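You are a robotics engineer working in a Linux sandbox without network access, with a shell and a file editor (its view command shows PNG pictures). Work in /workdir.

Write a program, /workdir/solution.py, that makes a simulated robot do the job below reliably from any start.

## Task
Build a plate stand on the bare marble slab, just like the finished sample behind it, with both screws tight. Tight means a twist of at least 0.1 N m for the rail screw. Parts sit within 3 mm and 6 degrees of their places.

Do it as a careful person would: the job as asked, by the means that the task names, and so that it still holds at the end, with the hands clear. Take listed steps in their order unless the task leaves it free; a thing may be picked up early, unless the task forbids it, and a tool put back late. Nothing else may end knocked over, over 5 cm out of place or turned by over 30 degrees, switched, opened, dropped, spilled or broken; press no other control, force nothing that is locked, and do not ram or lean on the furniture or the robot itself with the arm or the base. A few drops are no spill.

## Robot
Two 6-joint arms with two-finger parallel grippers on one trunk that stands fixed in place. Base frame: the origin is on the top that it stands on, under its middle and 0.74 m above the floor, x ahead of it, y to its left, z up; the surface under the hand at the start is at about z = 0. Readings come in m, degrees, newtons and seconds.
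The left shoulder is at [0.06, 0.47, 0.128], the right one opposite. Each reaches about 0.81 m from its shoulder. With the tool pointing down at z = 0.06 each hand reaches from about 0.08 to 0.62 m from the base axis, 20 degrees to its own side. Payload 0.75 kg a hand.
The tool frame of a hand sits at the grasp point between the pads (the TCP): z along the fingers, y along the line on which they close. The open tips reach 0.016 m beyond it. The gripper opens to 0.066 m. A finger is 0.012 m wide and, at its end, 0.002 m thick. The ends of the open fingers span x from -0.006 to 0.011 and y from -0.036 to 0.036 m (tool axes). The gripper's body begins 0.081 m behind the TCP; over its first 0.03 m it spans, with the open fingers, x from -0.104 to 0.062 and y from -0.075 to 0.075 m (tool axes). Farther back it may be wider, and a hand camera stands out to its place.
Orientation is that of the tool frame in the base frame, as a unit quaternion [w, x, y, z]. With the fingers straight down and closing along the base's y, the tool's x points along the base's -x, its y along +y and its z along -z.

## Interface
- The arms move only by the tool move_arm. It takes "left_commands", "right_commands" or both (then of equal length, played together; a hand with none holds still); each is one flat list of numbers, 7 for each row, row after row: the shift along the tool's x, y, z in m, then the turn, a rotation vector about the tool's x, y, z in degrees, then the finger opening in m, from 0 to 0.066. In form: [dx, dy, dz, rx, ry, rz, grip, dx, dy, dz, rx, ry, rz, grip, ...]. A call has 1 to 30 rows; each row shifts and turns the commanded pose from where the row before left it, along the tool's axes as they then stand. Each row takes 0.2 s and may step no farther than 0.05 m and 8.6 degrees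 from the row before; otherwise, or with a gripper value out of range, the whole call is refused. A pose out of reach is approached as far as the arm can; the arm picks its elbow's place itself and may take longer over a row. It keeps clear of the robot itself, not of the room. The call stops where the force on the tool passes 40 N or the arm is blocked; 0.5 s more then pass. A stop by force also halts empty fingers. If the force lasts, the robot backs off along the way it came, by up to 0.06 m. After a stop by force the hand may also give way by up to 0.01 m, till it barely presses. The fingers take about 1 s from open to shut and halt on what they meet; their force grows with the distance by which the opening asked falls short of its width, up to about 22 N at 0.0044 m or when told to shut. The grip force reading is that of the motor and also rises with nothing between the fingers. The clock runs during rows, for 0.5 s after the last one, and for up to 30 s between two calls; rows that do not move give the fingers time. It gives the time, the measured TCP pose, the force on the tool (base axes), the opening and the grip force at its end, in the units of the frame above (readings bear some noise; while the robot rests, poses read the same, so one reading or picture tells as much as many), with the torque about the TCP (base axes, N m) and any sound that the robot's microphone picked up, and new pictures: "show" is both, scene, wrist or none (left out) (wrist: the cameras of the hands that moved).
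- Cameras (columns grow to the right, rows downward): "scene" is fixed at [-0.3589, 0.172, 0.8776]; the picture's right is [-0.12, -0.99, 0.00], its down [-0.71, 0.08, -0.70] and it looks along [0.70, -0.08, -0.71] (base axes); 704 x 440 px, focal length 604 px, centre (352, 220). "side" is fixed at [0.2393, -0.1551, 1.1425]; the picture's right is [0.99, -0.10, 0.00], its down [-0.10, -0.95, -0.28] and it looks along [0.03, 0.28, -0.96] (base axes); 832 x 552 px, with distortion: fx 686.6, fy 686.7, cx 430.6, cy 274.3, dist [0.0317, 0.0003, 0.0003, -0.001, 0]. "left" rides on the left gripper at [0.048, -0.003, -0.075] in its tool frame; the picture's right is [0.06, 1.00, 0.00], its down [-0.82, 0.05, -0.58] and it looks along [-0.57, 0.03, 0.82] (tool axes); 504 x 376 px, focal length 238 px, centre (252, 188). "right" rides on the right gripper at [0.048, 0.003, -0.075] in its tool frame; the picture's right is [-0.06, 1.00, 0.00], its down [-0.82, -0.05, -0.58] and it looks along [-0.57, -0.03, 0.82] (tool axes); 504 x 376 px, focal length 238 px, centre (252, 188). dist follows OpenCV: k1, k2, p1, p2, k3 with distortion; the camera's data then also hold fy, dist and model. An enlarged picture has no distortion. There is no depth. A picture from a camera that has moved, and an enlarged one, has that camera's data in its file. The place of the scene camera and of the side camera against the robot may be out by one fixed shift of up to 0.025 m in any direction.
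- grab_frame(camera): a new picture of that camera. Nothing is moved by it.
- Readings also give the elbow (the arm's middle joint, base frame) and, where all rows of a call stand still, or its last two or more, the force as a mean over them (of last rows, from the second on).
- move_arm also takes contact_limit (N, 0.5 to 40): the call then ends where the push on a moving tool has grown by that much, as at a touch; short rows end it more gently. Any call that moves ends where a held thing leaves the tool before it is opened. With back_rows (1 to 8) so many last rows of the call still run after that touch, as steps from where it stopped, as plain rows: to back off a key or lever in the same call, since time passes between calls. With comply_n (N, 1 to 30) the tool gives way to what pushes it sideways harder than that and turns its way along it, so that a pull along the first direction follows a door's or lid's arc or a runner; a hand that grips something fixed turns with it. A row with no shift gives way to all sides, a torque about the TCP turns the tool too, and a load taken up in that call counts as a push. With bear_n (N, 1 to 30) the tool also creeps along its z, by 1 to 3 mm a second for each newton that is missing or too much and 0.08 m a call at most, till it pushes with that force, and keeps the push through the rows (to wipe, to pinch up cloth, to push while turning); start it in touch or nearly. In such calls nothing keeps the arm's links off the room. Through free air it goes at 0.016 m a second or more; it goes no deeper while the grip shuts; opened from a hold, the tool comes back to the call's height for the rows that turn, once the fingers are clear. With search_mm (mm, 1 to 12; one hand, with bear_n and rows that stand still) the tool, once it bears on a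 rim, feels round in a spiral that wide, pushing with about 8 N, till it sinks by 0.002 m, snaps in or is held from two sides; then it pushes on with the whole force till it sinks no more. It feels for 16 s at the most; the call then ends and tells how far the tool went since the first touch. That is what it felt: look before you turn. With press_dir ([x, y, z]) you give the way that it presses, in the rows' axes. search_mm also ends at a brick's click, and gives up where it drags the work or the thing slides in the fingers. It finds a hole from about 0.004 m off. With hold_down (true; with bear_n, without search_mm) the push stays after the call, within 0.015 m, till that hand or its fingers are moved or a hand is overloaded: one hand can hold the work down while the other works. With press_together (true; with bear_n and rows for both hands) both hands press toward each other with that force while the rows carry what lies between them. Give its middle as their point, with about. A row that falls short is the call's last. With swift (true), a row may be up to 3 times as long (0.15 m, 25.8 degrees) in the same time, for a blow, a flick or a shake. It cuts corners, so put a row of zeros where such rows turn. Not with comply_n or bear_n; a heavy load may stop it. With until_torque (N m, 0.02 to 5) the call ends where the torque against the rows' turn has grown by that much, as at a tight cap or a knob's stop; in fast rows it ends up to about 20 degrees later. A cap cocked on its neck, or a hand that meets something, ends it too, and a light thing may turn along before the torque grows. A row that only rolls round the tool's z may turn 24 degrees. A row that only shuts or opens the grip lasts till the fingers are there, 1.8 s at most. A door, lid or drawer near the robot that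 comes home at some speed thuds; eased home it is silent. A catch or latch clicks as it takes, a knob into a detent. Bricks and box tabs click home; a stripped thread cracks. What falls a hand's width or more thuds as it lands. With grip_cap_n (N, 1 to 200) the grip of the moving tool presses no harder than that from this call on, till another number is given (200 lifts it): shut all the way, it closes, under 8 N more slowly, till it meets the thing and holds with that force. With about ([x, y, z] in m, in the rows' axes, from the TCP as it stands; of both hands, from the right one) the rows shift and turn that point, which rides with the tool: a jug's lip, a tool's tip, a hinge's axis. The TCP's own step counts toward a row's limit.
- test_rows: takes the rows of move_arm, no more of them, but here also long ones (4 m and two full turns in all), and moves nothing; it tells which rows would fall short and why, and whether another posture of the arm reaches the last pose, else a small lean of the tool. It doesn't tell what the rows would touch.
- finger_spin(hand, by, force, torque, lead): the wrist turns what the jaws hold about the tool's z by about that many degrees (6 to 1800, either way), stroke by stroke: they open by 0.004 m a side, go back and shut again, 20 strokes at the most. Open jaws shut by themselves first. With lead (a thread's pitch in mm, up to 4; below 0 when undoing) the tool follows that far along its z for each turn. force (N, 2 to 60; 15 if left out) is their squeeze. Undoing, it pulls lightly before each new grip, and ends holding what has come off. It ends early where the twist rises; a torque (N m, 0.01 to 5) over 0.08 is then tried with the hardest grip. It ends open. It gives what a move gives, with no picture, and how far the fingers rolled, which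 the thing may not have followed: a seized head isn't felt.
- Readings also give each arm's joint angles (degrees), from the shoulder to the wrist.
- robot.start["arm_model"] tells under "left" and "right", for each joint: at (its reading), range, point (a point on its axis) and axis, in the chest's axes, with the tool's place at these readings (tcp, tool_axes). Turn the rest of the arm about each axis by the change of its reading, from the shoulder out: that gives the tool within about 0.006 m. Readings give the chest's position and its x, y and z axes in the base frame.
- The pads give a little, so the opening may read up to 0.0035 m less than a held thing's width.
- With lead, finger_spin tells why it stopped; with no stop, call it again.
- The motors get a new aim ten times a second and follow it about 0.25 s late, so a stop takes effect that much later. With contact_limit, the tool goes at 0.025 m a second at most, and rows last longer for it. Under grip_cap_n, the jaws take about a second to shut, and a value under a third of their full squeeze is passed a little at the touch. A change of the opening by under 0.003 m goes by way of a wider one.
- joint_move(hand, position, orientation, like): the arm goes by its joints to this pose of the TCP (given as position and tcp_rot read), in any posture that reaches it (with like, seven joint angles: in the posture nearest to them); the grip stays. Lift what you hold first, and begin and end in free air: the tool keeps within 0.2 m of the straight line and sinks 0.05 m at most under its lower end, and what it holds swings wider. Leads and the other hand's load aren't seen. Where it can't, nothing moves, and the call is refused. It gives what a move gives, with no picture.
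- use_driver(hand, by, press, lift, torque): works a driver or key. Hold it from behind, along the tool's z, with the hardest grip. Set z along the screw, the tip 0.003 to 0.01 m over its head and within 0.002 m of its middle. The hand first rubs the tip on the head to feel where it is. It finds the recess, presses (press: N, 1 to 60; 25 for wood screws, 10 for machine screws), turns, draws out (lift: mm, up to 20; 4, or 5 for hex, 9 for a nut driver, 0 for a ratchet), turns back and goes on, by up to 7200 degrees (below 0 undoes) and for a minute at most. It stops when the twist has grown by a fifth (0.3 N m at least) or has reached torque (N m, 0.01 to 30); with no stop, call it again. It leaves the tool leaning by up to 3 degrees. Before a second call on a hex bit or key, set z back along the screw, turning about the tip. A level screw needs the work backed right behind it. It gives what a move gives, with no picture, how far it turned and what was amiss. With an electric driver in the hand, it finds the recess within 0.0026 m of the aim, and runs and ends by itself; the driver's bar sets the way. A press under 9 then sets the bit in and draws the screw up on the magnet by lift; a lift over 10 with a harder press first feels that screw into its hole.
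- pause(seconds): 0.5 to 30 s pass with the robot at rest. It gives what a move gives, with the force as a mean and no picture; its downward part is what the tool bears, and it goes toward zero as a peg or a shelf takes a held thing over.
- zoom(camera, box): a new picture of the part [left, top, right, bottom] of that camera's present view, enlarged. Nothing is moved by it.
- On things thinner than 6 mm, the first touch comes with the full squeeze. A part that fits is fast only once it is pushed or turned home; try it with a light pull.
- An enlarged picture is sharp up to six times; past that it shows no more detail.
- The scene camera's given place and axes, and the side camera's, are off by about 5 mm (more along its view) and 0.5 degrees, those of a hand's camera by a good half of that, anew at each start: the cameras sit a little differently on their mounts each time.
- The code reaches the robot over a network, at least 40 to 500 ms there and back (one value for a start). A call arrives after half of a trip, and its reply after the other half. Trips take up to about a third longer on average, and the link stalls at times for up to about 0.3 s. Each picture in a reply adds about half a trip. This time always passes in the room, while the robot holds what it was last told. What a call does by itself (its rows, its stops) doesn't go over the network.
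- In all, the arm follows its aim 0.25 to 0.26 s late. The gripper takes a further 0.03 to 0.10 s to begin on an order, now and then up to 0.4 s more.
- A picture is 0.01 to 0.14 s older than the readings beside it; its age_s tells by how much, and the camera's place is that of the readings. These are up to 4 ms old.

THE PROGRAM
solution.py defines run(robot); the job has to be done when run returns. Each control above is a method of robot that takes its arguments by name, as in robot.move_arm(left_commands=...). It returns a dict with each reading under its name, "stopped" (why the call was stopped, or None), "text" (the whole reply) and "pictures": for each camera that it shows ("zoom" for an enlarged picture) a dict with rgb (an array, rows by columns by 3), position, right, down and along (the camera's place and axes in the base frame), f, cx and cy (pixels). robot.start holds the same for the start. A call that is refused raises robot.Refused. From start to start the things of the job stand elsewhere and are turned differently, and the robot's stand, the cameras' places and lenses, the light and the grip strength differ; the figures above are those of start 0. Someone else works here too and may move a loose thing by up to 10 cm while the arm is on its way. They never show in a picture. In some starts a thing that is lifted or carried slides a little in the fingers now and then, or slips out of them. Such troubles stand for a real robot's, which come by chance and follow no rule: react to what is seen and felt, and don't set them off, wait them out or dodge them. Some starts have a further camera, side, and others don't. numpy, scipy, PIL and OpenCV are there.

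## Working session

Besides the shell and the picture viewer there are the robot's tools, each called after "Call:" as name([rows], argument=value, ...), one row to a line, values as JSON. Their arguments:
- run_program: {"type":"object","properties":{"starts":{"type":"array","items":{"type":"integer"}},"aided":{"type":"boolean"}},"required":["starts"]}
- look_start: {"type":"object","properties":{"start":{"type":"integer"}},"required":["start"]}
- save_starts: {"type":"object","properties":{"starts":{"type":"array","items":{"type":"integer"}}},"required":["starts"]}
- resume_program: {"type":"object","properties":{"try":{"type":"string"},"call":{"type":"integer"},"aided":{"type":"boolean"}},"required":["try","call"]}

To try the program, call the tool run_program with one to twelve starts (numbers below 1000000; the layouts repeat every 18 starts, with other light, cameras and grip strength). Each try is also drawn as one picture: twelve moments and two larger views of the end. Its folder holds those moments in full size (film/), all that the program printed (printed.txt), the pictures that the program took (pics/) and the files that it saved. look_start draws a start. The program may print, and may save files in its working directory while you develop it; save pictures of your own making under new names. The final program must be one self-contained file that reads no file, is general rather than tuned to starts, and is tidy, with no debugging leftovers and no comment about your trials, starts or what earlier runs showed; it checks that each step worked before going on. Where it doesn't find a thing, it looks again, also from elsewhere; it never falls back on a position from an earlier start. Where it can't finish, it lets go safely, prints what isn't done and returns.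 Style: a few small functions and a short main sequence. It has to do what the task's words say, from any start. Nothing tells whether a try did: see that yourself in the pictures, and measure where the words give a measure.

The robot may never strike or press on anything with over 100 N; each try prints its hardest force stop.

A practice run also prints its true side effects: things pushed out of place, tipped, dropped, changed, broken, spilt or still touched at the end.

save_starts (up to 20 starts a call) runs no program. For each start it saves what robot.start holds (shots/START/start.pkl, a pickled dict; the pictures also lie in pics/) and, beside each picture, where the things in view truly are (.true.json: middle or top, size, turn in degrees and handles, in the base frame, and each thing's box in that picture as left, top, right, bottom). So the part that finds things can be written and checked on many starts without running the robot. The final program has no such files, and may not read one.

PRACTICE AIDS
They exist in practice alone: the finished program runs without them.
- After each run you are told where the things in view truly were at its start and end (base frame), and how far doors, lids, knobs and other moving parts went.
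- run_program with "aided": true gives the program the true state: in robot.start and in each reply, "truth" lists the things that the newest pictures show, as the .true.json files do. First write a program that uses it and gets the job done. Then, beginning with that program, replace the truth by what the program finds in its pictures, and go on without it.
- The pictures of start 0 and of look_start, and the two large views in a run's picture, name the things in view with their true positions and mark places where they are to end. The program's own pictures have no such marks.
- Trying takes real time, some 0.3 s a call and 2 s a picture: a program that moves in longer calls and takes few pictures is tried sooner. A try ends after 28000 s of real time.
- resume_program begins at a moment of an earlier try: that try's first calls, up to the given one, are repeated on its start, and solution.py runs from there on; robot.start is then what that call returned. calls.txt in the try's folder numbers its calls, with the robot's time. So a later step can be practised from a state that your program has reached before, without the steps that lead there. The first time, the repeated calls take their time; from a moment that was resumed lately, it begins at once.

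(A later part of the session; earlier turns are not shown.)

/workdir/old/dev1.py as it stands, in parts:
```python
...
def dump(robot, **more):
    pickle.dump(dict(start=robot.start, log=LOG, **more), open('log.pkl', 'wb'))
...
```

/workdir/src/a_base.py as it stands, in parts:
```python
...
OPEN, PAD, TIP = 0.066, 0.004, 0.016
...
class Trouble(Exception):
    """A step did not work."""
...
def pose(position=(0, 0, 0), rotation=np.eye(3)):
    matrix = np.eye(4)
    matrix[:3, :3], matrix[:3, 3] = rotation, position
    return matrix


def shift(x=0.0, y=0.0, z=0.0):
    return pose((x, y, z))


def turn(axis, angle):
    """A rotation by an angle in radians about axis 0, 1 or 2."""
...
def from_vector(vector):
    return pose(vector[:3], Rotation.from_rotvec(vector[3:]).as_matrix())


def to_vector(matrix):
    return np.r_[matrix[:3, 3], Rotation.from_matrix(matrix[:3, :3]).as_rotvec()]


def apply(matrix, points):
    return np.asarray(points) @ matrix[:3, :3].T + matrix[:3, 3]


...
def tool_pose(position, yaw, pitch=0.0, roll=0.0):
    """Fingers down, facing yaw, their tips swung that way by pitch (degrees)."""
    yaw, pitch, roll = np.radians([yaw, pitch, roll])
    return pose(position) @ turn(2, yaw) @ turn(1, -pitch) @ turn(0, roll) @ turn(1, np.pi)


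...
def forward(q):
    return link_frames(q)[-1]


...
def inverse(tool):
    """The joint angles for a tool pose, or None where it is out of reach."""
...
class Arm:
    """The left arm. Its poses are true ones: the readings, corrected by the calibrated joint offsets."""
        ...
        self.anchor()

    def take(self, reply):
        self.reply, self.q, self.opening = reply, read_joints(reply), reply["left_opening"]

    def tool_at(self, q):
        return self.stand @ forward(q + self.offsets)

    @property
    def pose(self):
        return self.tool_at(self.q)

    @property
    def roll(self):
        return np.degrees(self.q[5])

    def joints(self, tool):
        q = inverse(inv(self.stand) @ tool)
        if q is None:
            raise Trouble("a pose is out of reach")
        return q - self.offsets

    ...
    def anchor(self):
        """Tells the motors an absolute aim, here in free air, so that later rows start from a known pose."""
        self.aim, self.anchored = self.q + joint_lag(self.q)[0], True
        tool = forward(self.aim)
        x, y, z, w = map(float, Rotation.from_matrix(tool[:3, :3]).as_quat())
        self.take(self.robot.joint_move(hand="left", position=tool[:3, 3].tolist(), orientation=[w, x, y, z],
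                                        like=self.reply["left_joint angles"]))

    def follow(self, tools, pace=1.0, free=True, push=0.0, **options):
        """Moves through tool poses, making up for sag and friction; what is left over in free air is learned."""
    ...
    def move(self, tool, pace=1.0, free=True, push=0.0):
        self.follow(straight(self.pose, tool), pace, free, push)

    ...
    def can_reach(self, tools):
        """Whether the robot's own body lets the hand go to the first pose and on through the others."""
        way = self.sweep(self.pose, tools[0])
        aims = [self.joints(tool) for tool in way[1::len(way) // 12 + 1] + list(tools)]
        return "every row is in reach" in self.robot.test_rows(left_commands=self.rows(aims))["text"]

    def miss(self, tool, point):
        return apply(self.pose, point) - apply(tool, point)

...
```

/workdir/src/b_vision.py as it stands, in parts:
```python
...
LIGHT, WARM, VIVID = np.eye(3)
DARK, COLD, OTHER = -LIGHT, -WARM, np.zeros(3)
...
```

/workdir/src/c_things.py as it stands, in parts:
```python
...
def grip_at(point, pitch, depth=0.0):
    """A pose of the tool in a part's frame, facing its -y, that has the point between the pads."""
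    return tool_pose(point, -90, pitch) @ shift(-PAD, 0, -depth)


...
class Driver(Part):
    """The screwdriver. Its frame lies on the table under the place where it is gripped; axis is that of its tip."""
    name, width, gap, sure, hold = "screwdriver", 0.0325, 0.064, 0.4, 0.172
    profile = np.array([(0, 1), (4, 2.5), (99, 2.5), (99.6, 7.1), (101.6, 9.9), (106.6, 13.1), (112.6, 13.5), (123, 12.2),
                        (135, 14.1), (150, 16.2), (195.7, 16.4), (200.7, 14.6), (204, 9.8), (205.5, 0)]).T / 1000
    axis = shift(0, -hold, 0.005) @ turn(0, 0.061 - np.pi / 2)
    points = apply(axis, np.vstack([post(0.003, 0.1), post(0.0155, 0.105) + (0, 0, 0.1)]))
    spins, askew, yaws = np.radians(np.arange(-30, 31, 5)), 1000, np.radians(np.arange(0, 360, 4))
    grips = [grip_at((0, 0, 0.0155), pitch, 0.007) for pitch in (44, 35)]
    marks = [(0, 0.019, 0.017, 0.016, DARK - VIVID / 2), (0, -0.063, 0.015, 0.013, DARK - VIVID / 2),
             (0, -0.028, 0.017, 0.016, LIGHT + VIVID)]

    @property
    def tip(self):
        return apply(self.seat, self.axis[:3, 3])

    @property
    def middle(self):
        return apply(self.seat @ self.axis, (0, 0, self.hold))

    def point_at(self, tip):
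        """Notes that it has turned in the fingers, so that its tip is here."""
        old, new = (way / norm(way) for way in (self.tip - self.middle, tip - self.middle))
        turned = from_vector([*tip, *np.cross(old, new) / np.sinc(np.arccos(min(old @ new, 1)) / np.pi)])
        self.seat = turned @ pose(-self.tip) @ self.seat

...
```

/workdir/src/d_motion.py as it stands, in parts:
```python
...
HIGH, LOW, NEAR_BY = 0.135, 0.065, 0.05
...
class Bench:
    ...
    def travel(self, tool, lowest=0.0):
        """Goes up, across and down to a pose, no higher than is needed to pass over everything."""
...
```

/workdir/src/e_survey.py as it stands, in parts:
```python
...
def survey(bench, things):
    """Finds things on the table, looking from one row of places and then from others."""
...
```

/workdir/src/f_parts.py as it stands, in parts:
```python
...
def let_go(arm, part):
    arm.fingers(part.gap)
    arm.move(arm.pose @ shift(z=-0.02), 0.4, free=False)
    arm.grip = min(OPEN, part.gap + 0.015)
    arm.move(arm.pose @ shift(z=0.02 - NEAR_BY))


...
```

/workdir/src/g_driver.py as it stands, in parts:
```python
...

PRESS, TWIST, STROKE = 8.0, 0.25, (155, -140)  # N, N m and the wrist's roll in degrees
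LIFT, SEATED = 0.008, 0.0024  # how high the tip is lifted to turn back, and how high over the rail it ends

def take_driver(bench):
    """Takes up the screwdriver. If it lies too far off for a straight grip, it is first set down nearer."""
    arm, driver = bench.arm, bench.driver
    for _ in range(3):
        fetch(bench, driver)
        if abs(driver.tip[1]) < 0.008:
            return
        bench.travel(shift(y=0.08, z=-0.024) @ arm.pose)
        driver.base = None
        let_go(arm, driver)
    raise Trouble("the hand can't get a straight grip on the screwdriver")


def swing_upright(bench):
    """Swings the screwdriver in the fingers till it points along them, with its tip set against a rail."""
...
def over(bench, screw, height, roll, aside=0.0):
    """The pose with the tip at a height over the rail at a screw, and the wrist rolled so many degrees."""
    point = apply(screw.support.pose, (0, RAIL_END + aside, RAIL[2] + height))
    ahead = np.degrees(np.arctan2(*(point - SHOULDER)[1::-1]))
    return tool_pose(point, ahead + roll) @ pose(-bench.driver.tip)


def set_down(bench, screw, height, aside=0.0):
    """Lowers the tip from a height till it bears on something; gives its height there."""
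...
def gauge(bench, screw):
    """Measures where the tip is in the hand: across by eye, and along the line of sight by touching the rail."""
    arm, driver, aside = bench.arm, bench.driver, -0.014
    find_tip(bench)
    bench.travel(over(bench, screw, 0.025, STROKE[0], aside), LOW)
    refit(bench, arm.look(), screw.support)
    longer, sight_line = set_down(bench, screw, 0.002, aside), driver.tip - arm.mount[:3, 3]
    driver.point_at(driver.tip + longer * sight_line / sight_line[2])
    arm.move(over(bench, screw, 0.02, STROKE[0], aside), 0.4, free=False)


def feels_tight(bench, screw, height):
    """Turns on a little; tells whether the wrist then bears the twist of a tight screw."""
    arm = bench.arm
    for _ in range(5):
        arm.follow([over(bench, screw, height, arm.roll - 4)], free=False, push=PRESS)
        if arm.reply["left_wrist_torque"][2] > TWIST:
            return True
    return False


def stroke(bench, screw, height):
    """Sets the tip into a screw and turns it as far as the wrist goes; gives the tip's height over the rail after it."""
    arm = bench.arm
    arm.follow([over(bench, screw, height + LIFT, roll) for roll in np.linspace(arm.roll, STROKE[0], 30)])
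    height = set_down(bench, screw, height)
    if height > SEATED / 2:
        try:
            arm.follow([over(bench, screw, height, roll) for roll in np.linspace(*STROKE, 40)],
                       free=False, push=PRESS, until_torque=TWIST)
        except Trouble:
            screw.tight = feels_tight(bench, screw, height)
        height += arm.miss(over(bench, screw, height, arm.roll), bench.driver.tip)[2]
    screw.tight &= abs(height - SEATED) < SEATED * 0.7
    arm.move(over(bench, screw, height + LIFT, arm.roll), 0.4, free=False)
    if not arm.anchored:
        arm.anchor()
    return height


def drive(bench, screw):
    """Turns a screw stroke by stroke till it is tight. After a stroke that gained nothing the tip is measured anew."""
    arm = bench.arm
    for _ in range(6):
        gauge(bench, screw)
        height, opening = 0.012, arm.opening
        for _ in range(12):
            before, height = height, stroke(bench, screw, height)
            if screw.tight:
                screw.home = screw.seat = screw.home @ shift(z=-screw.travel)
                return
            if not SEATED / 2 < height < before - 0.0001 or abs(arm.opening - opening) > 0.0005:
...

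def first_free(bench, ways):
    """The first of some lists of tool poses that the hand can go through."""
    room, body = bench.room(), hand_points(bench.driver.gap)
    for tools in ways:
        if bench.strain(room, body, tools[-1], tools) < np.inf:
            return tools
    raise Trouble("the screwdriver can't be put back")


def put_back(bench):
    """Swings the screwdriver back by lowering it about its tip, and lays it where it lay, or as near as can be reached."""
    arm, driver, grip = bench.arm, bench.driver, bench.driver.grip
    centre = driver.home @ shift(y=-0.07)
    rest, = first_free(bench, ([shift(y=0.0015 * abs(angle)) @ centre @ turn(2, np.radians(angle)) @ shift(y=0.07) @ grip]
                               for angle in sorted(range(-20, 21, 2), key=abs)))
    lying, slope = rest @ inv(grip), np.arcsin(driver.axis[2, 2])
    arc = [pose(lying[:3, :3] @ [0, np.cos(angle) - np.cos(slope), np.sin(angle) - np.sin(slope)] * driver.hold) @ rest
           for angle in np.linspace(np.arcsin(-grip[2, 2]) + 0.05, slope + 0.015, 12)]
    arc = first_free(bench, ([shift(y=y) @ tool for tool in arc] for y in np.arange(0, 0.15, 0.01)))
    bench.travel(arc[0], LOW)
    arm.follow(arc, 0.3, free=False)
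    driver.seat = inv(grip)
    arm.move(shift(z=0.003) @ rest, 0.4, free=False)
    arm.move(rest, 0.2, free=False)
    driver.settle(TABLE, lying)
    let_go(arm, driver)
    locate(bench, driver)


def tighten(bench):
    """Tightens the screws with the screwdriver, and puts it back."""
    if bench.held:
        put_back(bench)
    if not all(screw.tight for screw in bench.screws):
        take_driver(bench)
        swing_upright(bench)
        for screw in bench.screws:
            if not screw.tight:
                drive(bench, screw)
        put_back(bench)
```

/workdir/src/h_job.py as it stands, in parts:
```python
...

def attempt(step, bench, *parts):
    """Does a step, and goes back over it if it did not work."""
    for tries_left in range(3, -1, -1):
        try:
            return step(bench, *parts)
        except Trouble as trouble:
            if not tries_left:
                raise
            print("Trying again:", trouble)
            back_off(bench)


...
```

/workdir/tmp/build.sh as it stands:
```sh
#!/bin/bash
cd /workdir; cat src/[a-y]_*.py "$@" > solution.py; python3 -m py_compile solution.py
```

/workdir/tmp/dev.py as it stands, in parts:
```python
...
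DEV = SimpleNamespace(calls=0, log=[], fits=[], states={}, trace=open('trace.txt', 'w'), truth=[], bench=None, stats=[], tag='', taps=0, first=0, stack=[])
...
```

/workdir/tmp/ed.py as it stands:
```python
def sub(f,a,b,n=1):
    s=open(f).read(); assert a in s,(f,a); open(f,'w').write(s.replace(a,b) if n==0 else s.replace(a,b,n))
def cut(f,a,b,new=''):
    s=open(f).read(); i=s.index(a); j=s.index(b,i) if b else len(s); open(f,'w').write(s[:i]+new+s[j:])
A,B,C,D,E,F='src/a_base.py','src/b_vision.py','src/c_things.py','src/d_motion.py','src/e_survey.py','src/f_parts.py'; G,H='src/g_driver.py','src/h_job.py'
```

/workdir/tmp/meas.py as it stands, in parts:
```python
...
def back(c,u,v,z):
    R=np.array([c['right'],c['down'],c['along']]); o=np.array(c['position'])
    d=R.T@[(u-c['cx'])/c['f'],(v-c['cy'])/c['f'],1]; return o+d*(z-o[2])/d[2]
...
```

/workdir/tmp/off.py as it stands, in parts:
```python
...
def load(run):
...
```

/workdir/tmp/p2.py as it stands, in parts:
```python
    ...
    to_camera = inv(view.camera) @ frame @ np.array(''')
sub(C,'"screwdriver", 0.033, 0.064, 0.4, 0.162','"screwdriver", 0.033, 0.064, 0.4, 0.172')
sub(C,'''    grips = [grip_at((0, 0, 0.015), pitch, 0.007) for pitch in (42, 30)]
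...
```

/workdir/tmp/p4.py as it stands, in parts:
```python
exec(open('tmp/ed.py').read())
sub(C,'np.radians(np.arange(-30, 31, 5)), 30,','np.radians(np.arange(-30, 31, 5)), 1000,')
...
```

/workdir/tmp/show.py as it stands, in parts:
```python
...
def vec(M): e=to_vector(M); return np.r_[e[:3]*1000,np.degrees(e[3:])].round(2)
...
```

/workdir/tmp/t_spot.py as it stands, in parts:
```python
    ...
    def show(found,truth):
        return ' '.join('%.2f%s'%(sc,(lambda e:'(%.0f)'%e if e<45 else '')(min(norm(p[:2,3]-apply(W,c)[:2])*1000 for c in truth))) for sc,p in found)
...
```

View /workdir/tmp/a.png

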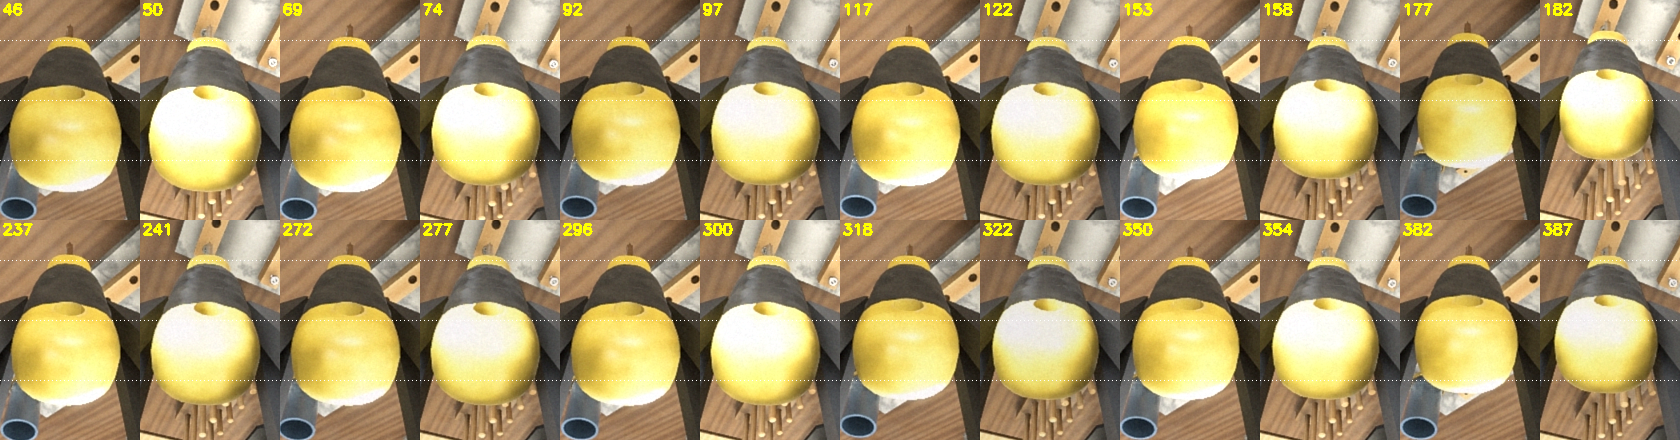

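```bash
cd /workdir; cat > tmp/p5.py <<'EOF'
exec(open('tmp/ed.py').read())
sub(C,'0.064, 0.4, 0.172','0.064, 0.4, 0.16')
sub(C,'grip_at((0, 0, 0.0155), pitch, 0.007) for pitch in (44, 35)','grip_at((0, 0, 0.015), pitch, 0.007) for pitch in (44, 35)')
sub(C,'''[(0, 0.019, 0.017, 0.016, DARK - VIVID / 2), (0, -0.063, 0.015, 0.013, DARK - VIVID / 2),
             (0, -0.028,''','''[(0, 0.031, 0.017, 0.016, DARK - VIVID / 2), (0, -0.051, 0.015, 0.013, DARK - VIVID / 2),
             (0, -0.016,''')
sub(C,'''    def point_at(''','''    @property
    def slid(self):
        """How far it has slid out of the fingers, while it points along them."""
        return self.tip[2] - self.hold - self.depth

    def point_at(''')
sub(C,'name, width, gap, sure, hold = "screwdriver", 0.0325, 0.064, 0.4, 0.16','name, width, gap, sure, hold, depth = "screwdriver", 0.0325, 0.064, 0.4, 0.16, 0.007')
cut(G,'PRESS, TWIST','def take_driver','''PRESS, TWIST, LIFT = 12.0, 0.25, 0.009  # the push in N, the twist in N m, and the lift for turning back
STROKE = (135, -140)  # the wrist's roll in degrees: three quarters of a turn and the cross's play


''')
sub(G,'''    arm.move(over(bench, screw, 0.02, STROKE[0], aside), 0.4, free=False)
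''','''    arm.move(over(bench, screw, 0.02, STROKE[0], aside), 0.4, free=False)
    if driver.slid > 0.017:
        raise Trouble("the screwdriver has slid far in the fingers")
''')
cut(G,'def feels_tight','def first_free','''def feels_tight(bench, screw, height):
    """Turns on a little; tells whether the wrist then bears the twist of a tight screw."""
    arm = bench.arm
    for roll in arm.roll - np.arange(6, 25, 4):
        arm.follow([over(bench, screw, height, roll)], free=False, push=PRESS)
        if arm.reply["left_wrist_torque"][2] > TWIST:
            return True
    return False


def stroke(bench, screw, height):
    """Sets the tip into a screw and turns it as far as the wrist goes; gives the tip's height over the rail after it."""
    arm = bench.arm
    arm.follow([over(bench, screw, height + LIFT, roll) for roll in np.linspace(arm.roll, STROKE[0], 30)],
               3, free=False, swift=True)
    height = min(height, set_down(bench, screw, height))
    if height > 0.0005:
        try:
            arm.follow([over(bench, screw, height, roll) for roll in np.linspace(*STROKE, 40)],
                       free=False, push=PRESS, until_torque=TWIST)
        except Trouble:
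            screw.tight = feels_tight(bench, screw, height)
        height += arm.miss(over(bench, screw, height, arm.roll), bench.driver.tip)[2]
    arm.move(over(bench, screw, height + LIFT, arm.roll), 0.4, free=False)
    if not arm.anchored:
        arm.anchor()
    return height


def drive(bench, screw):
    """Turns a screw stroke by stroke till it is tight. After a stroke that gained nothing the tip is measured anew."""
    arm = bench.arm
    for _ in range(8):
        gauge(bench, screw)
        height, opening = 0.009, arm.opening
        for _ in range(12):
            before, height = height, stroke(bench, screw, height)
            if screw.tight:
                screw.home = screw.seat = screw.home @ shift(z=-screw.travel)
                return
            if not 0.0005 < height < before or abs(arm.opening - opening) > 0.0005:
                break
    raise Trouble("a screw does not come tight")


''')
cut(G,'def put_back',None,'''def put_back(bench):
    """Swings the screwdriver back by lowering it about its tip, and lays it where it lay, or as near as can be reached."""
    arm, driver = bench.arm, bench.driver
    grip, length, slope = shift(y=driver.slid) @ driver.grip, driver.hold + driver.slid, np.arcsin(driver.axis[2, 2])
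    rest, = first_free(bench, ([shift(y=0.0015 * abs(angle)) @ driver.home @ driver.centre @ turn(2, np.radians(angle))
                                @ inv(driver.centre) @ grip] for angle in sorted(range(-20, 21, 2), key=abs)))
    lying = rest @ inv(grip)
    arc = [pose(lying[:3, :3] @ [0, np.cos(angle) - np.cos(slope), np.sin(angle) - np.sin(slope)] * length) @ rest
           for angle in np.linspace(np.arcsin(-grip[2, 2]) + 0.05, slope + 0.015, 12)]
    arc = first_free(bench, ([shift(y=y) @ tool for tool in arc] for y in np.arange(0, 0.15, 0.01)))
    bench.travel(arc[0], LOW)
    arm.follow(arc, 0.3, free=False)
    arm.move(shift(z=0.003) @ rest, 0.4, free=False)
    arm.move(rest, 0.2, free=False)
    driver.base = None
    let_go(arm, driver)
    survey(bench, [driver])


def tighten(bench):
    """Tightens the screws with the screwdriver, and puts it back."""
    driver = bench.driver
    if bench.held:
        put_back(bench)
    take_driver(bench)
    swing_upright(bench)
    for screw in bench.screws:
        if not screw.tight:
            drive(bench, screw)
    put_back(bench)
    off = to_vector(inv(driver.home @ driver.centre) @ driver.pose @ driver.centre)
    if norm(off[:3]) > 0.045 or norm(off[3:]) > np.radians(27):
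        raise Trouble("the screwdriver is not back in its place")


''')
sub(C,'''    points = apply(axis,''','''    centre = shift(y=-0.05)
    points = apply(axis,''')
sub(H,'def attempt(step, bench, *parts):','def attempt(step, bench, *parts, tries=5):')
sub(H,'range(3, -1, -1)','range(tries - 1, -1, -1)')
EOF
python3 tmp/p5.py; grep -l "robot's body" runs/*/trace.txt | tail -5; for r in $(grep -l "robot's body" runs/*/trace.txt | tail -2); do echo $r; grep -E "survey|can't|grip \[" $r | cut -c1-200 | tail -12;  grep "robot's body" $r | cut -c1-250 | tail -3; done
```

```text
runs/023_start9/trace.txt
runs/023_start9/trace.txt
95    grip [0] q [   6.4   -1.6  136.4   16.7   46.4 -101.5]
123    grip [0] q [ 75.   -0.7 127.8  -0.   52.9 136.6]
524    grip [0] q [ 84.7  -0.5 127.4   0.2  53.2  -3.8]
858    grip [1] q [ 50.4 -53.  155.1   5.1  66.9 -24.1]
887    grip [1] q [ 55.8 -43.2 151.5   7.2  61.9 -35.4]
907    grip [1] q [ 63.  -35.  147.5   6.   56.8 -28.1]
927    grip [1] q [ 67.8 -27.2 142.6   5.   53.5 -22.9]
947    grip [1] q [ 73.3 -20.2 137.4   0.   50.9   0.2]
1007 TROUBLE in choose_grip : the hand can't get at the peg
1050 TROUBLE in choose_grip : the hand can't get at the peg
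1093 TROUBLE in choose_grip : the hand can't get at the peg
1136 TROUBLE in choose_grip : the hand can't get at the peg
1134    ! test_rows left hand would fall short: row 12, 13 (row 12: the arm would meet the robot's body; short by 0.049 m and 0.0 degrees; another posture of the arm reaches the last pose) F None
1135    ! test_rows left hand would fall short: row 11, 12 (row 11: the arm would meet the robot's body; short by 0.05 m and 0.0 degrees; another posture of the arm reaches the last pose) F None
1136    ! test_rows left hand would fall short: row 11, 12, 13 (row 11: the arm would meet the robot's body; short by 0.005 m and 1.0 degrees; no clear posture reaches the last pose from here; it does with the tool turned by [28.0, 11.0, 5.0] degrees
```

```bash
cd /workdir; tmp/build.sh; cat > tmp/an29.py <<'EOF'
import sys,re; sys.argv=['x']
exec(open('/workdir/tmp/show.py').read().split("if __name__")[0])
d=pickle.load(open('runs/023_start9/log.pkl','rb')); S=d['states']; k=max(S); st=S[k]; print(k,sorted(S)); print('block',vec(np.array(st['things'][1][1])),'slab',vec(np.array(st['things'][0][1])))
aim=np.array(st['arm']['aim']); 
for c in range(k+1,k+41):
    n,kw,r=d['log'][c-1]
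    if n!='test_rows': continue
    C=forward(aim); Cs=[]
    for x in np.reshape(kw['left_commands'],(-1,7)): C=C@from_vector(np.r_[x[:3],np.radians(x[3:6])]); Cs.append(C)
    m=re.search(r'row (\d+): (.*)',r['text']); i=int(m.group(1)); T=Cs[i-1]; q=inverse(T)
    if c%2: print(i,len(Cs),(T[:3,3]*1000).round(),'z',T[:3,2].round(2),'x',T[:3,0].round(2),None if q is None else np.degrees(q).round(),m.group(2)[:62])
print(d['log'][k][2]['text'][:600])
EOF
python3 tmp/an29.py; python3 - <<'EOF'
import json,glob,numpy as np
for s in range(18):
    T={}
    for f in glob.glob(f'/workdir/shots/{s}/pics/*.true.json'):
        j=json.load(open(f)); j=j if isinstance(j,list) else j.get('things',j)
        for t in j: T[(t['name'],tuple(np.round(t.get('centre',t.get('middle',[0,0,0])),3)))]=1
    g=lambda n:[k[1][:2] for k in T if n in k[0]]
    f=lambda L:' '.join('(%d,%d)'%(p[0]*1000,p[1]*1000) for p in L)
    sp=sorted(g('short peg'),key=lambda p:p[1]); lp=sorted(g('long peg'),key=lambda p:p[1])
    print(s,'short',f([sp[0],sp[-1]]) if sp else '','long',f([lp[0],lp[-1]]) if lp else '','screws',f(g('rail screw')),'rails',f(g('rail')[:0]+g('beech')),'beaker',f(g('beaker')))
EOF
```

```text
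967 [35, 55, 94, 122, 146, 289, 442, 523, 553, 705, 857, 886, 906, 926, 946, 967]
block [107.1  295.81   0.92  -0.02  -0.13   1.65] slab [260.74  56.25   0.14   0.02  -0.     1.28]
11 12 [ 70. 366.  58.] z [-0.06  0.01 -1.  ] x [-0.11  0.99  0.02] [ 79. -43. 159.   3.  66.  -6.] the arm would meet the robot's body; short by 0.05 m and 0.0 d
11 12 [ 72. 366.  58.] z [-0.06  0.01 -1.  ] x [-0.59  0.8   0.04] [ 77. -43. 159.   3.  66.  23.] the arm would meet the robot's body; short by 0.051 m and 0.0 
9 11 [ 69. 375. 108.] z [-0.06 -0.21 -0.98] x [-0.1   0.97 -0.2 ] [ 69. -64. 156.   7.  78. -16.] the arm would meet the robot's body; short by 0.005 m and 0.0 
10 11 [ 71. 365.  59.] z [-0.13  0.26 -0.96] x [-0.35  0.89  0.29] [ 77. -27. 152.   4.  71.   6.] the arm would meet the robot's body; short by 0.044 m and 0.0 
11 12 [ 68. 366.  58.] z [-0.06  0.01 -1.  ] x [ 0.4   0.92 -0.01] [ 80. -43. 159.   3.  66. -35.] the arm would meet the robot's body; short by 0.049 m and 0.0 
12 14 [ 68. 379. 106.] z [ 0.05 -0.15 -0.99] x [-0.58  0.8  -0.16] [ 93. -63. 156.  -4.  78.  40.] the arm would meet the robot's body; short by 0.006 m and 0.0 
13 14 [ 69. 363.  60.] z [-0.11 -0.21 -0.97] x [ 0.14  0.97 -0.22] [ 65. -55. 163.  12.  64. -38.] the arm would meet the robot's body; short by 0.049 m and 0.0 
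13 14 [ 72. 375.  59.] z [ 0.04  0.2  -0.98] x [-0.39 -0.9  -0.21] [ 88. -35. 156.  -3.  71. 156.] the arm would meet the robot's body; short by 0.049 m and 0.0 
14 15 [ 68. 373.  58.] z [-0.06  0.01 -1.  ] x [ 0.59 -0.8  -0.04] [  79.  -46.  160.    3.   67. -156.] the arm would meet the robot's body; short by 0.048 m and 0.0 
13 14 [ 67. 373.  58.] z [-0.06  0.01 -1.  ] x [ 0.78 -0.62 -0.05] [  79.  -45.  160.    3.   67. -140.] the arm would meet the robot's body; short by 0.049 m and 0.0 
14 15 [ 67. 370.  61.] z [-0.21  0.14 -0.97] x [ 0.75 -0.6  -0.25] [  69.  -34.  155.    9.   71. -153.] the arm would meet the robot's body; short by 0.047 m and 0.0 
14 15 [ 72. 373.  58.] z [-0.06  0.01 -1.  ] x [-0.4  -0.92  0.01] [ 77. -45. 160.   3.  67. 142.] the arm would meet the robot's body; short by 0.046 m and 0.0 
11 12 [ 74. 363.  60.] z [-0.32 -0.03 -0.95] x [-0.94 -0.11  0.32] [ 53. -36. 157.  17.  70.  52.] the arm would meet the robot's body; short by 0.048 m and 0.0 
12 14 [ 63. 358. 107.] z [ 0.15  0.4  -0.9 ] x [-0.37 -0.83 -0.43] [ 98. -25. 142.  -5.  87. 166.] the arm would meet the robot's body; short by 0.005 m and 3.0 
13 14 [ 71. 359.  66.] z [-0.61 -0.05 -0.79] x [ 0.78  0.09 -0.62] [  37.  -21.  154.   25.   78. -149.] the arm would meet the robot's body; short by 0.049 m and 0.0 
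12 13 [ 66. 369.  58.] z [-0.06  0.01 -1.  ] x [ 0.93  0.37 -0.05] [ 80. -44. 159.   3.  66. -80.] the arm would meet the robot's body; short by 0.047 m and 0.0 
11 12 [ 72. 363.  60.] z [-0.25  0.17 -0.95] x [-0.74  0.6   0.3 ] [ 66. -29. 153.  10.  71.  23.] the arm would meet the robot's body; short by 0.049 m and 0.0 
10 12 [ 60. 362. 106.] z [ 0.13  0.22 -0.97] x [0.61 0.75 0.25] [ 99. -36. 147.  -5.  83. -28.] the arm would meet the robot's body; short by 0.004 m and 1.0 
12 13 [ 69. 359.  65.] z [-0.45 -0.16 -0.88] x [ 0.82  0.32 -0.48] [  39.  -35.  159.   25.   74. -131.] the arm would meet the robot's body; short by 0.048 m and 0.0 
13 14 [ 76. 375.  58.] z [ 0.15  0.09 -0.98] x [-0.91 -0.36 -0.17] [ 97. -41. 159.  -9.  69. 123.] the arm would meet the robot's body; short by 0.05 m and 0.0 d
left hand would fall short: row 11, 12 (row 11: the arm would meet the robot's body; short by 0.051 m and 0.0 degrees; another posture of the arm reaches the last pose)
0 short (233,264) (198,403) long (280,275) (245,415) screws (243,225) (289,236) rails (410,314) (556,374) beaker (487,129)
1 short (262,310) (290,451) long (309,301) (337,442) screws (254,271) (301,262) rails (410,288) (561,346) beaker (512,102)
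2 short (292,310) (299,454) long (340,308) (347,451) screws (290,270) (338,268) rails (82,241) (464,287) beaker (491,96)
3 short (169,282) (222,416) long (213,265) (267,398) screws (154,245) (199,227) rails (369,336) (501,375) beaker (537,137)
4 short (286,306) (283,450) long (334,308) (331,452) screws (287,266) (335,268) rails (390,305) (515,365) beaker (491,203)
5 short (181,249) (179,393) long (229,249) (227,393) screws (181,209) (229,209) rails (361,354) (505,309) beaker (491,115)
6 short (354,260) (415,390) long (397,240) (458,370) screws (337,224) (380,203) rails (236,393) (539,296) beaker (483,119)
7 short (260,282) (266,426) long (308,281) (314,424) screws (259,243) (307,241) rails (524,302) (404,311) beaker (545,123)
8 short (190,279) (268,400) long (230,253) (309,373) screws (168,245) (209,219) rails (374,387) (543,380) beaker (430,216)
9 short (76,217) (75,361) long (124,217) (123,361) screws (77,177) (125,177) rails (312,397) (402,431) beaker (389,232)
10 short (271,256) (271,400) long (319,256) (319,400) screws (271,216) (319,216) rails (163,130) (531,310) beaker (414,271)
11 short (163,274) (179,417) long (211,269) (226,412) screws (159,234) (207,229) rails (357,329) (476,318) beaker (518,149)
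12 short (278,243) (251,384) long (325,252) (298,393) screws (286,203) (333,212) rails (483,345) (129,123) beaker (531,118)
13 short (85,135) (61,277) long (132,143) (108,285) screws (92,95) (139,103) rails (241,297) (369,375) beaker (419,185)
14 short (241,270) (217,412) long (289,278) (265,420) screws (248,230) (295,238) rails (350,306) (462,376) beaker (483,117)
15 short (302,291) (306,435) long (350,289) (354,433) screws (301,251) (349,249) rails (144,225) (536,348) beaker (509,159)
16 short (281,238) (289,382) long (329,236) (337,380) screws (279,199) (327,196) rails (434,301) (498,327) beaker (161,162)
17 short (303,304) (301,448) long (351,305) (349,449) screws (304,264) (352,265) rails (226,381) (498,278) beaker (491,129)
```

View /workdir/runs/023_start9/film.png

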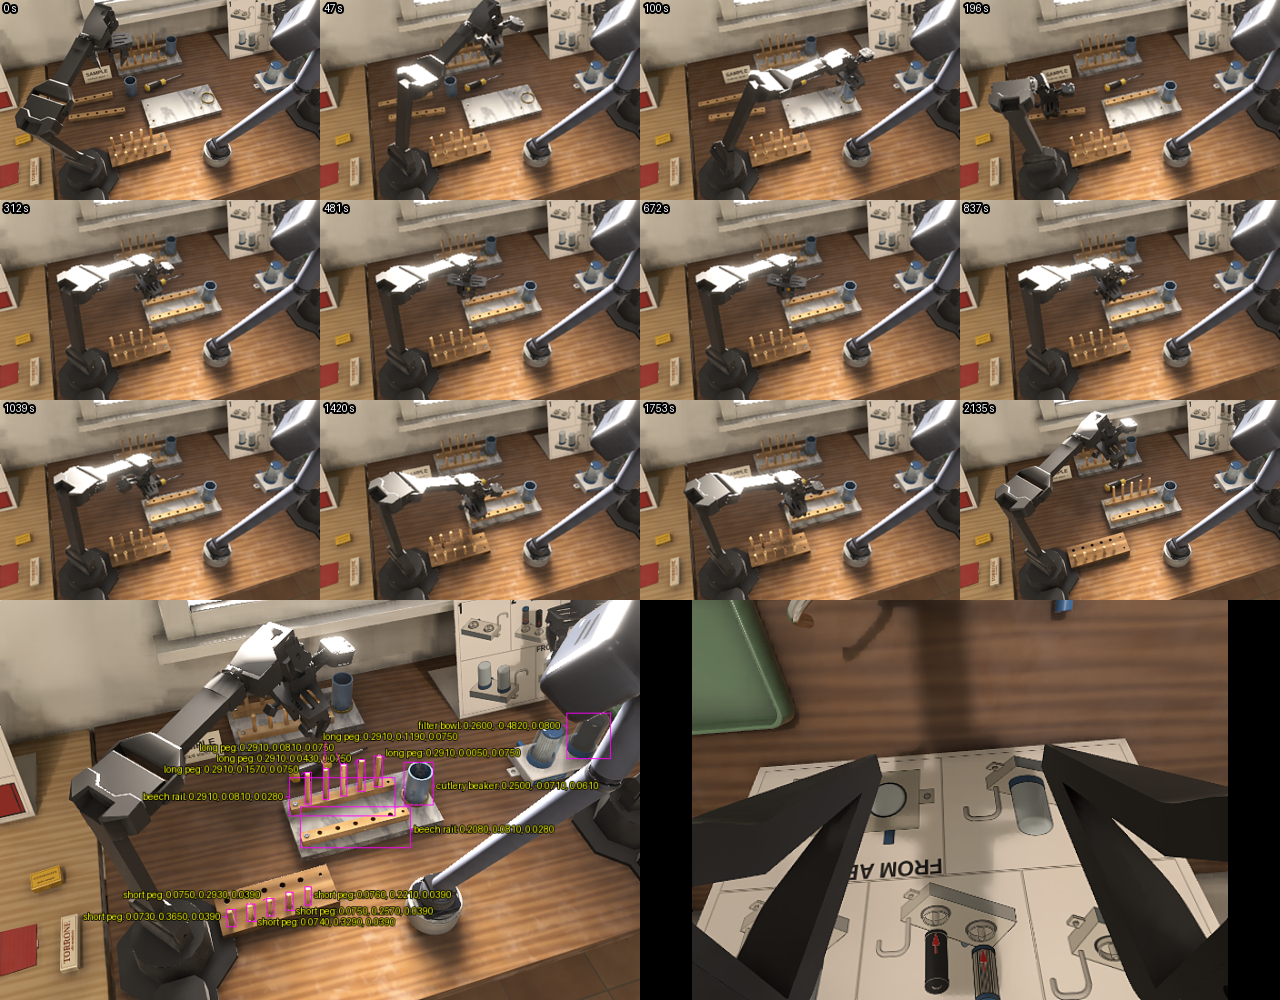

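```bash
cd /workdir; cat > tmp/e14.py <<'EOF'
def experiment(robot):
    arm = Arm(robot); arm.move(tool_pose((0.2, 0.3, 0.2), -60)); res = []
    for p in ((0.075, 0.361, 0.056), (0.075, 0.345, 0.056), (0.075, 0.325, 0.056), (0.061, 0.277, 0.056), (0.085, 0.135, 0.056), (0.092, 0.095, 0.045)):
        print(p)
        for pitch in ((-30, -15, 0, 12, 25, 35, 45, 55) if p[1] > 0.33 else (0, 25)):
            line = ''
            for yaw in range(-180, 180, 15):
                t = tool_pose(p, yaw, pitch) @ shift(-PAD); tools = [t @ shift(z=-0.05), t, shift(z=0.03) @ t]
                if not all(map(reachable, tools)): line += ' '; continue
                ok = arm.can_reach(tools); text = DEV.log[-1][2]['text']; res.append((p, yaw, pitch, ok, text))
                line += 'Y' if ok else 'b' if 'body' in text else '.'
            print('%4d |%s|' % (pitch, line))
    pickle.dump(res, open('res.pkl', 'wb'))
EOF
tmp/build.sh tmp/dev.py tmp/e14.py
```

```text
(no output)
```

Call:
run_program(starts=[9], aided=true)

```text
start 9: the program ran to its end; ended at 221 s after 478 calls; force stops 0; side effects: none; picture: runs/035_start9/film.png
truly, at the start (base frame, m): beech rail middle [0.312, 0.397, 0.01], turned -97.0 degrees; short peg middle [0.075, 0.361, 0.039], turned 91.0 degrees; short peg middle [0.075, 0.325, 0.039], turned 91.0 degrees; short peg middle [0.075, 0.289, 0.039], turned 91.0 degrees; short peg middle [0.076, 0.253, 0.039], turned 91.0 degrees; short peg middle [0.076, 0.217, 0.039], turned 91.0 degrees; beech rail middle [0.402, 0.431, 0.01], turned -92.0 degrees; long peg middle [0.123, 0.361, 0.059], turned 91.0 degrees; long peg middle [0.123, 0.325, 0.059], turned 91.0 degrees; long peg middle [0.123, 0.289, 0.059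], turned 91.0 degrees; long peg middle [0.124, 0.253, 0.059], turned 91.0 degrees; long peg middle [0.124, 0.217, 0.059], turned 91.0 degrees; cutlery beaker middle [0.389, 0.232, 0.043], turned -122.0 degrees; rail screw middle [0.077, 0.177, 0.022], turned 91.0 degrees; rail screw middle [0.125, 0.177, 0.022], turned 91.0 degrees; filter bowl middle [0.26, -0.482, 0.08], turned 13.0 degrees
truly, at the end (base frame, m): beech rail middle [0.312, 0.397, 0.01], turned -97.0 degrees; short peg middle [0.075, 0.361, 0.039], turned 91.0 degrees; short peg middle [0.075, 0.325, 0.039], turned 91.0 degrees; short peg middle [0.075, 0.289, 0.039], turned 91.0 degrees; short peg middle [0.076, 0.253, 0.039], turned 91.0 degrees; short peg middle [0.076, 0.217, 0.039], turned 91.0 degrees; beech rail middle [0.402, 0.431, 0.01], turned -92.0 degrees; long peg middle [0.123, 0.361, 0.059], turned 91.0 degrees; long peg middle [0.123, 0.325, 0.059], turned 91.0 degrees; long peg middle [0.123, 0.289, 0.059], turned 91.0 degrees; long peg middle [0.124, 0.253, 0.059], turned 91.0 degrees; long peg middle [0.124, 0.217, 0.059], turned 91.0 degrees; cutlery beaker middle [0.389, 0.232, 0.043], turned -122.0 degrees; rail screw middle [0.077, 0.177, 0.022], turned 91.0 degrees; rail screw middle [0.125, 0.177, 0.022], turned 91.0 degrees; filter bowl middle [0.26, -0.482, 0.08], turned 13.0 degrees
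(0.075, 0.361, 0.056)
 -30 |bbbbbbbbbbbbbbbbbb   bbb|
 -15 |bbbbbbbbbbbbbbbbbbbbbbbb|
   0 |bbbbbbbbbbbbbbbbbb  bbbb|
  12 |bbbbbbbbbbbbbbbbbb  bbbb|
  25 |bbbbbbbbbbbbbbbbb    bbb|
  35 |bbbbbb  b bbbbbbb    bbb|
  45 |bbbbb      bbbbb      bb|
  55 |bbbbb      bbbb        b|
(0.075, 0.345, 0.056)
 -30 |bbbbbbYYYbbbbbbbbbb bbbb|
 -15 |bbbbbbYYbbbbbbbbbbbbbbbb|
   0 |bbbbbbbYbbbbbbbbbb  bbbb|
  12 |bbbbbbbbbbbbbbbbbb  bbbb|
  25 |bbbbbbbbbbbbbbbbb    bbb|
  35 |bbbbbb   bbbbbbbb    bbb|
  45 |bbbbb     bbbbbb      bb|
  55 |bbbbb      bbbbb      bb|
(0.075, 0.325, 0.056)
   0 |bbbbbYYYYYbbbbbbbb  Ybbb|
  25 |bbbbbbbbbbbbbbbbY   YYYb|
(0.061, 0.277, 0.056)
   0 |YYYYYYYYYYYYYYYYYY YYYYY|
  25 |YYYYYYYYYYYYYYYYY   YYYY|
(0.085, 0.135, 0.056)
   0 |YYYYYYYYYYYYYYYYYY  YYYY|
  25 |YYYYYYYYYYYYYYYYYY  YYYY|
(0.092, 0.095, 0.045)
   0 |YYYYYYYYYYYYYYYYYY  YYYY|
  25 |YYYYYYYYYYYYYYYYYY  YYYY|
 | 478 calls 313 s
```

```bash
cd /workdir; cat runs/035_start9/printed.txt
```

```text
(0.075, 0.361, 0.056)
 -30 |bbbbbbbbbbbbbbbbbb   bbb|
 -15 |bbbbbbbbbbbbbbbbbbbbbbbb|
   0 |bbbbbbbbbbbbbbbbbb  bbbb|
  12 |bbbbbbbbbbbbbbbbbb  bbbb|
  25 |bbbbbbbbbbbbbbbbb    bbb|
  35 |bbbbbb  b bbbbbbb    bbb|
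  45 |bbbbb      bbbbb      bb|
  55 |bbbbb      bbbb        b|
(0.075, 0.345, 0.056)
 -30 |bbbbbbYYYbbbbbbbbbb bbbb|
 -15 |bbbbbbYYbbbbbbbbbbbbbbbb|
   0 |bbbbbbbYbbbbbbbbbb  bbbb|
  12 |bbbbbbbbbbbbbbbbbb  bbbb|
  25 |bbbbbbbbbbbbbbbbb    bbb|
  35 |bbbbbb   bbbbbbbb    bbb|
  45 |bbbbb     bbbbbb      bb|
  55 |bbbbb      bbbbb      bb|
(0.075, 0.325, 0.056)
   0 |bbbbbYYYYYbbbbbbbb  Ybbb|
  25 |bbbbbbbbbbbbbbbbY   YYYb|
(0.061, 0.277, 0.056)
   0 |YYYYYYYYYYYYYYYYYY YYYYY|
  25 |YYYYYYYYYYYYYYYYY   YYYY|
(0.085, 0.135, 0.056)
   0 |YYYYYYYYYYYYYYYYYY  YYYY|
  25 |YYYYYYYYYYYYYYYYYY  YYYY|
(0.092, 0.095, 0.045)
   0 |YYYYYYYYYYYYYYYYYY  YYYY|
  25 |YYYYYYYYYYYYYYYYYY  YYYY|
 | 478 calls 313 s
```

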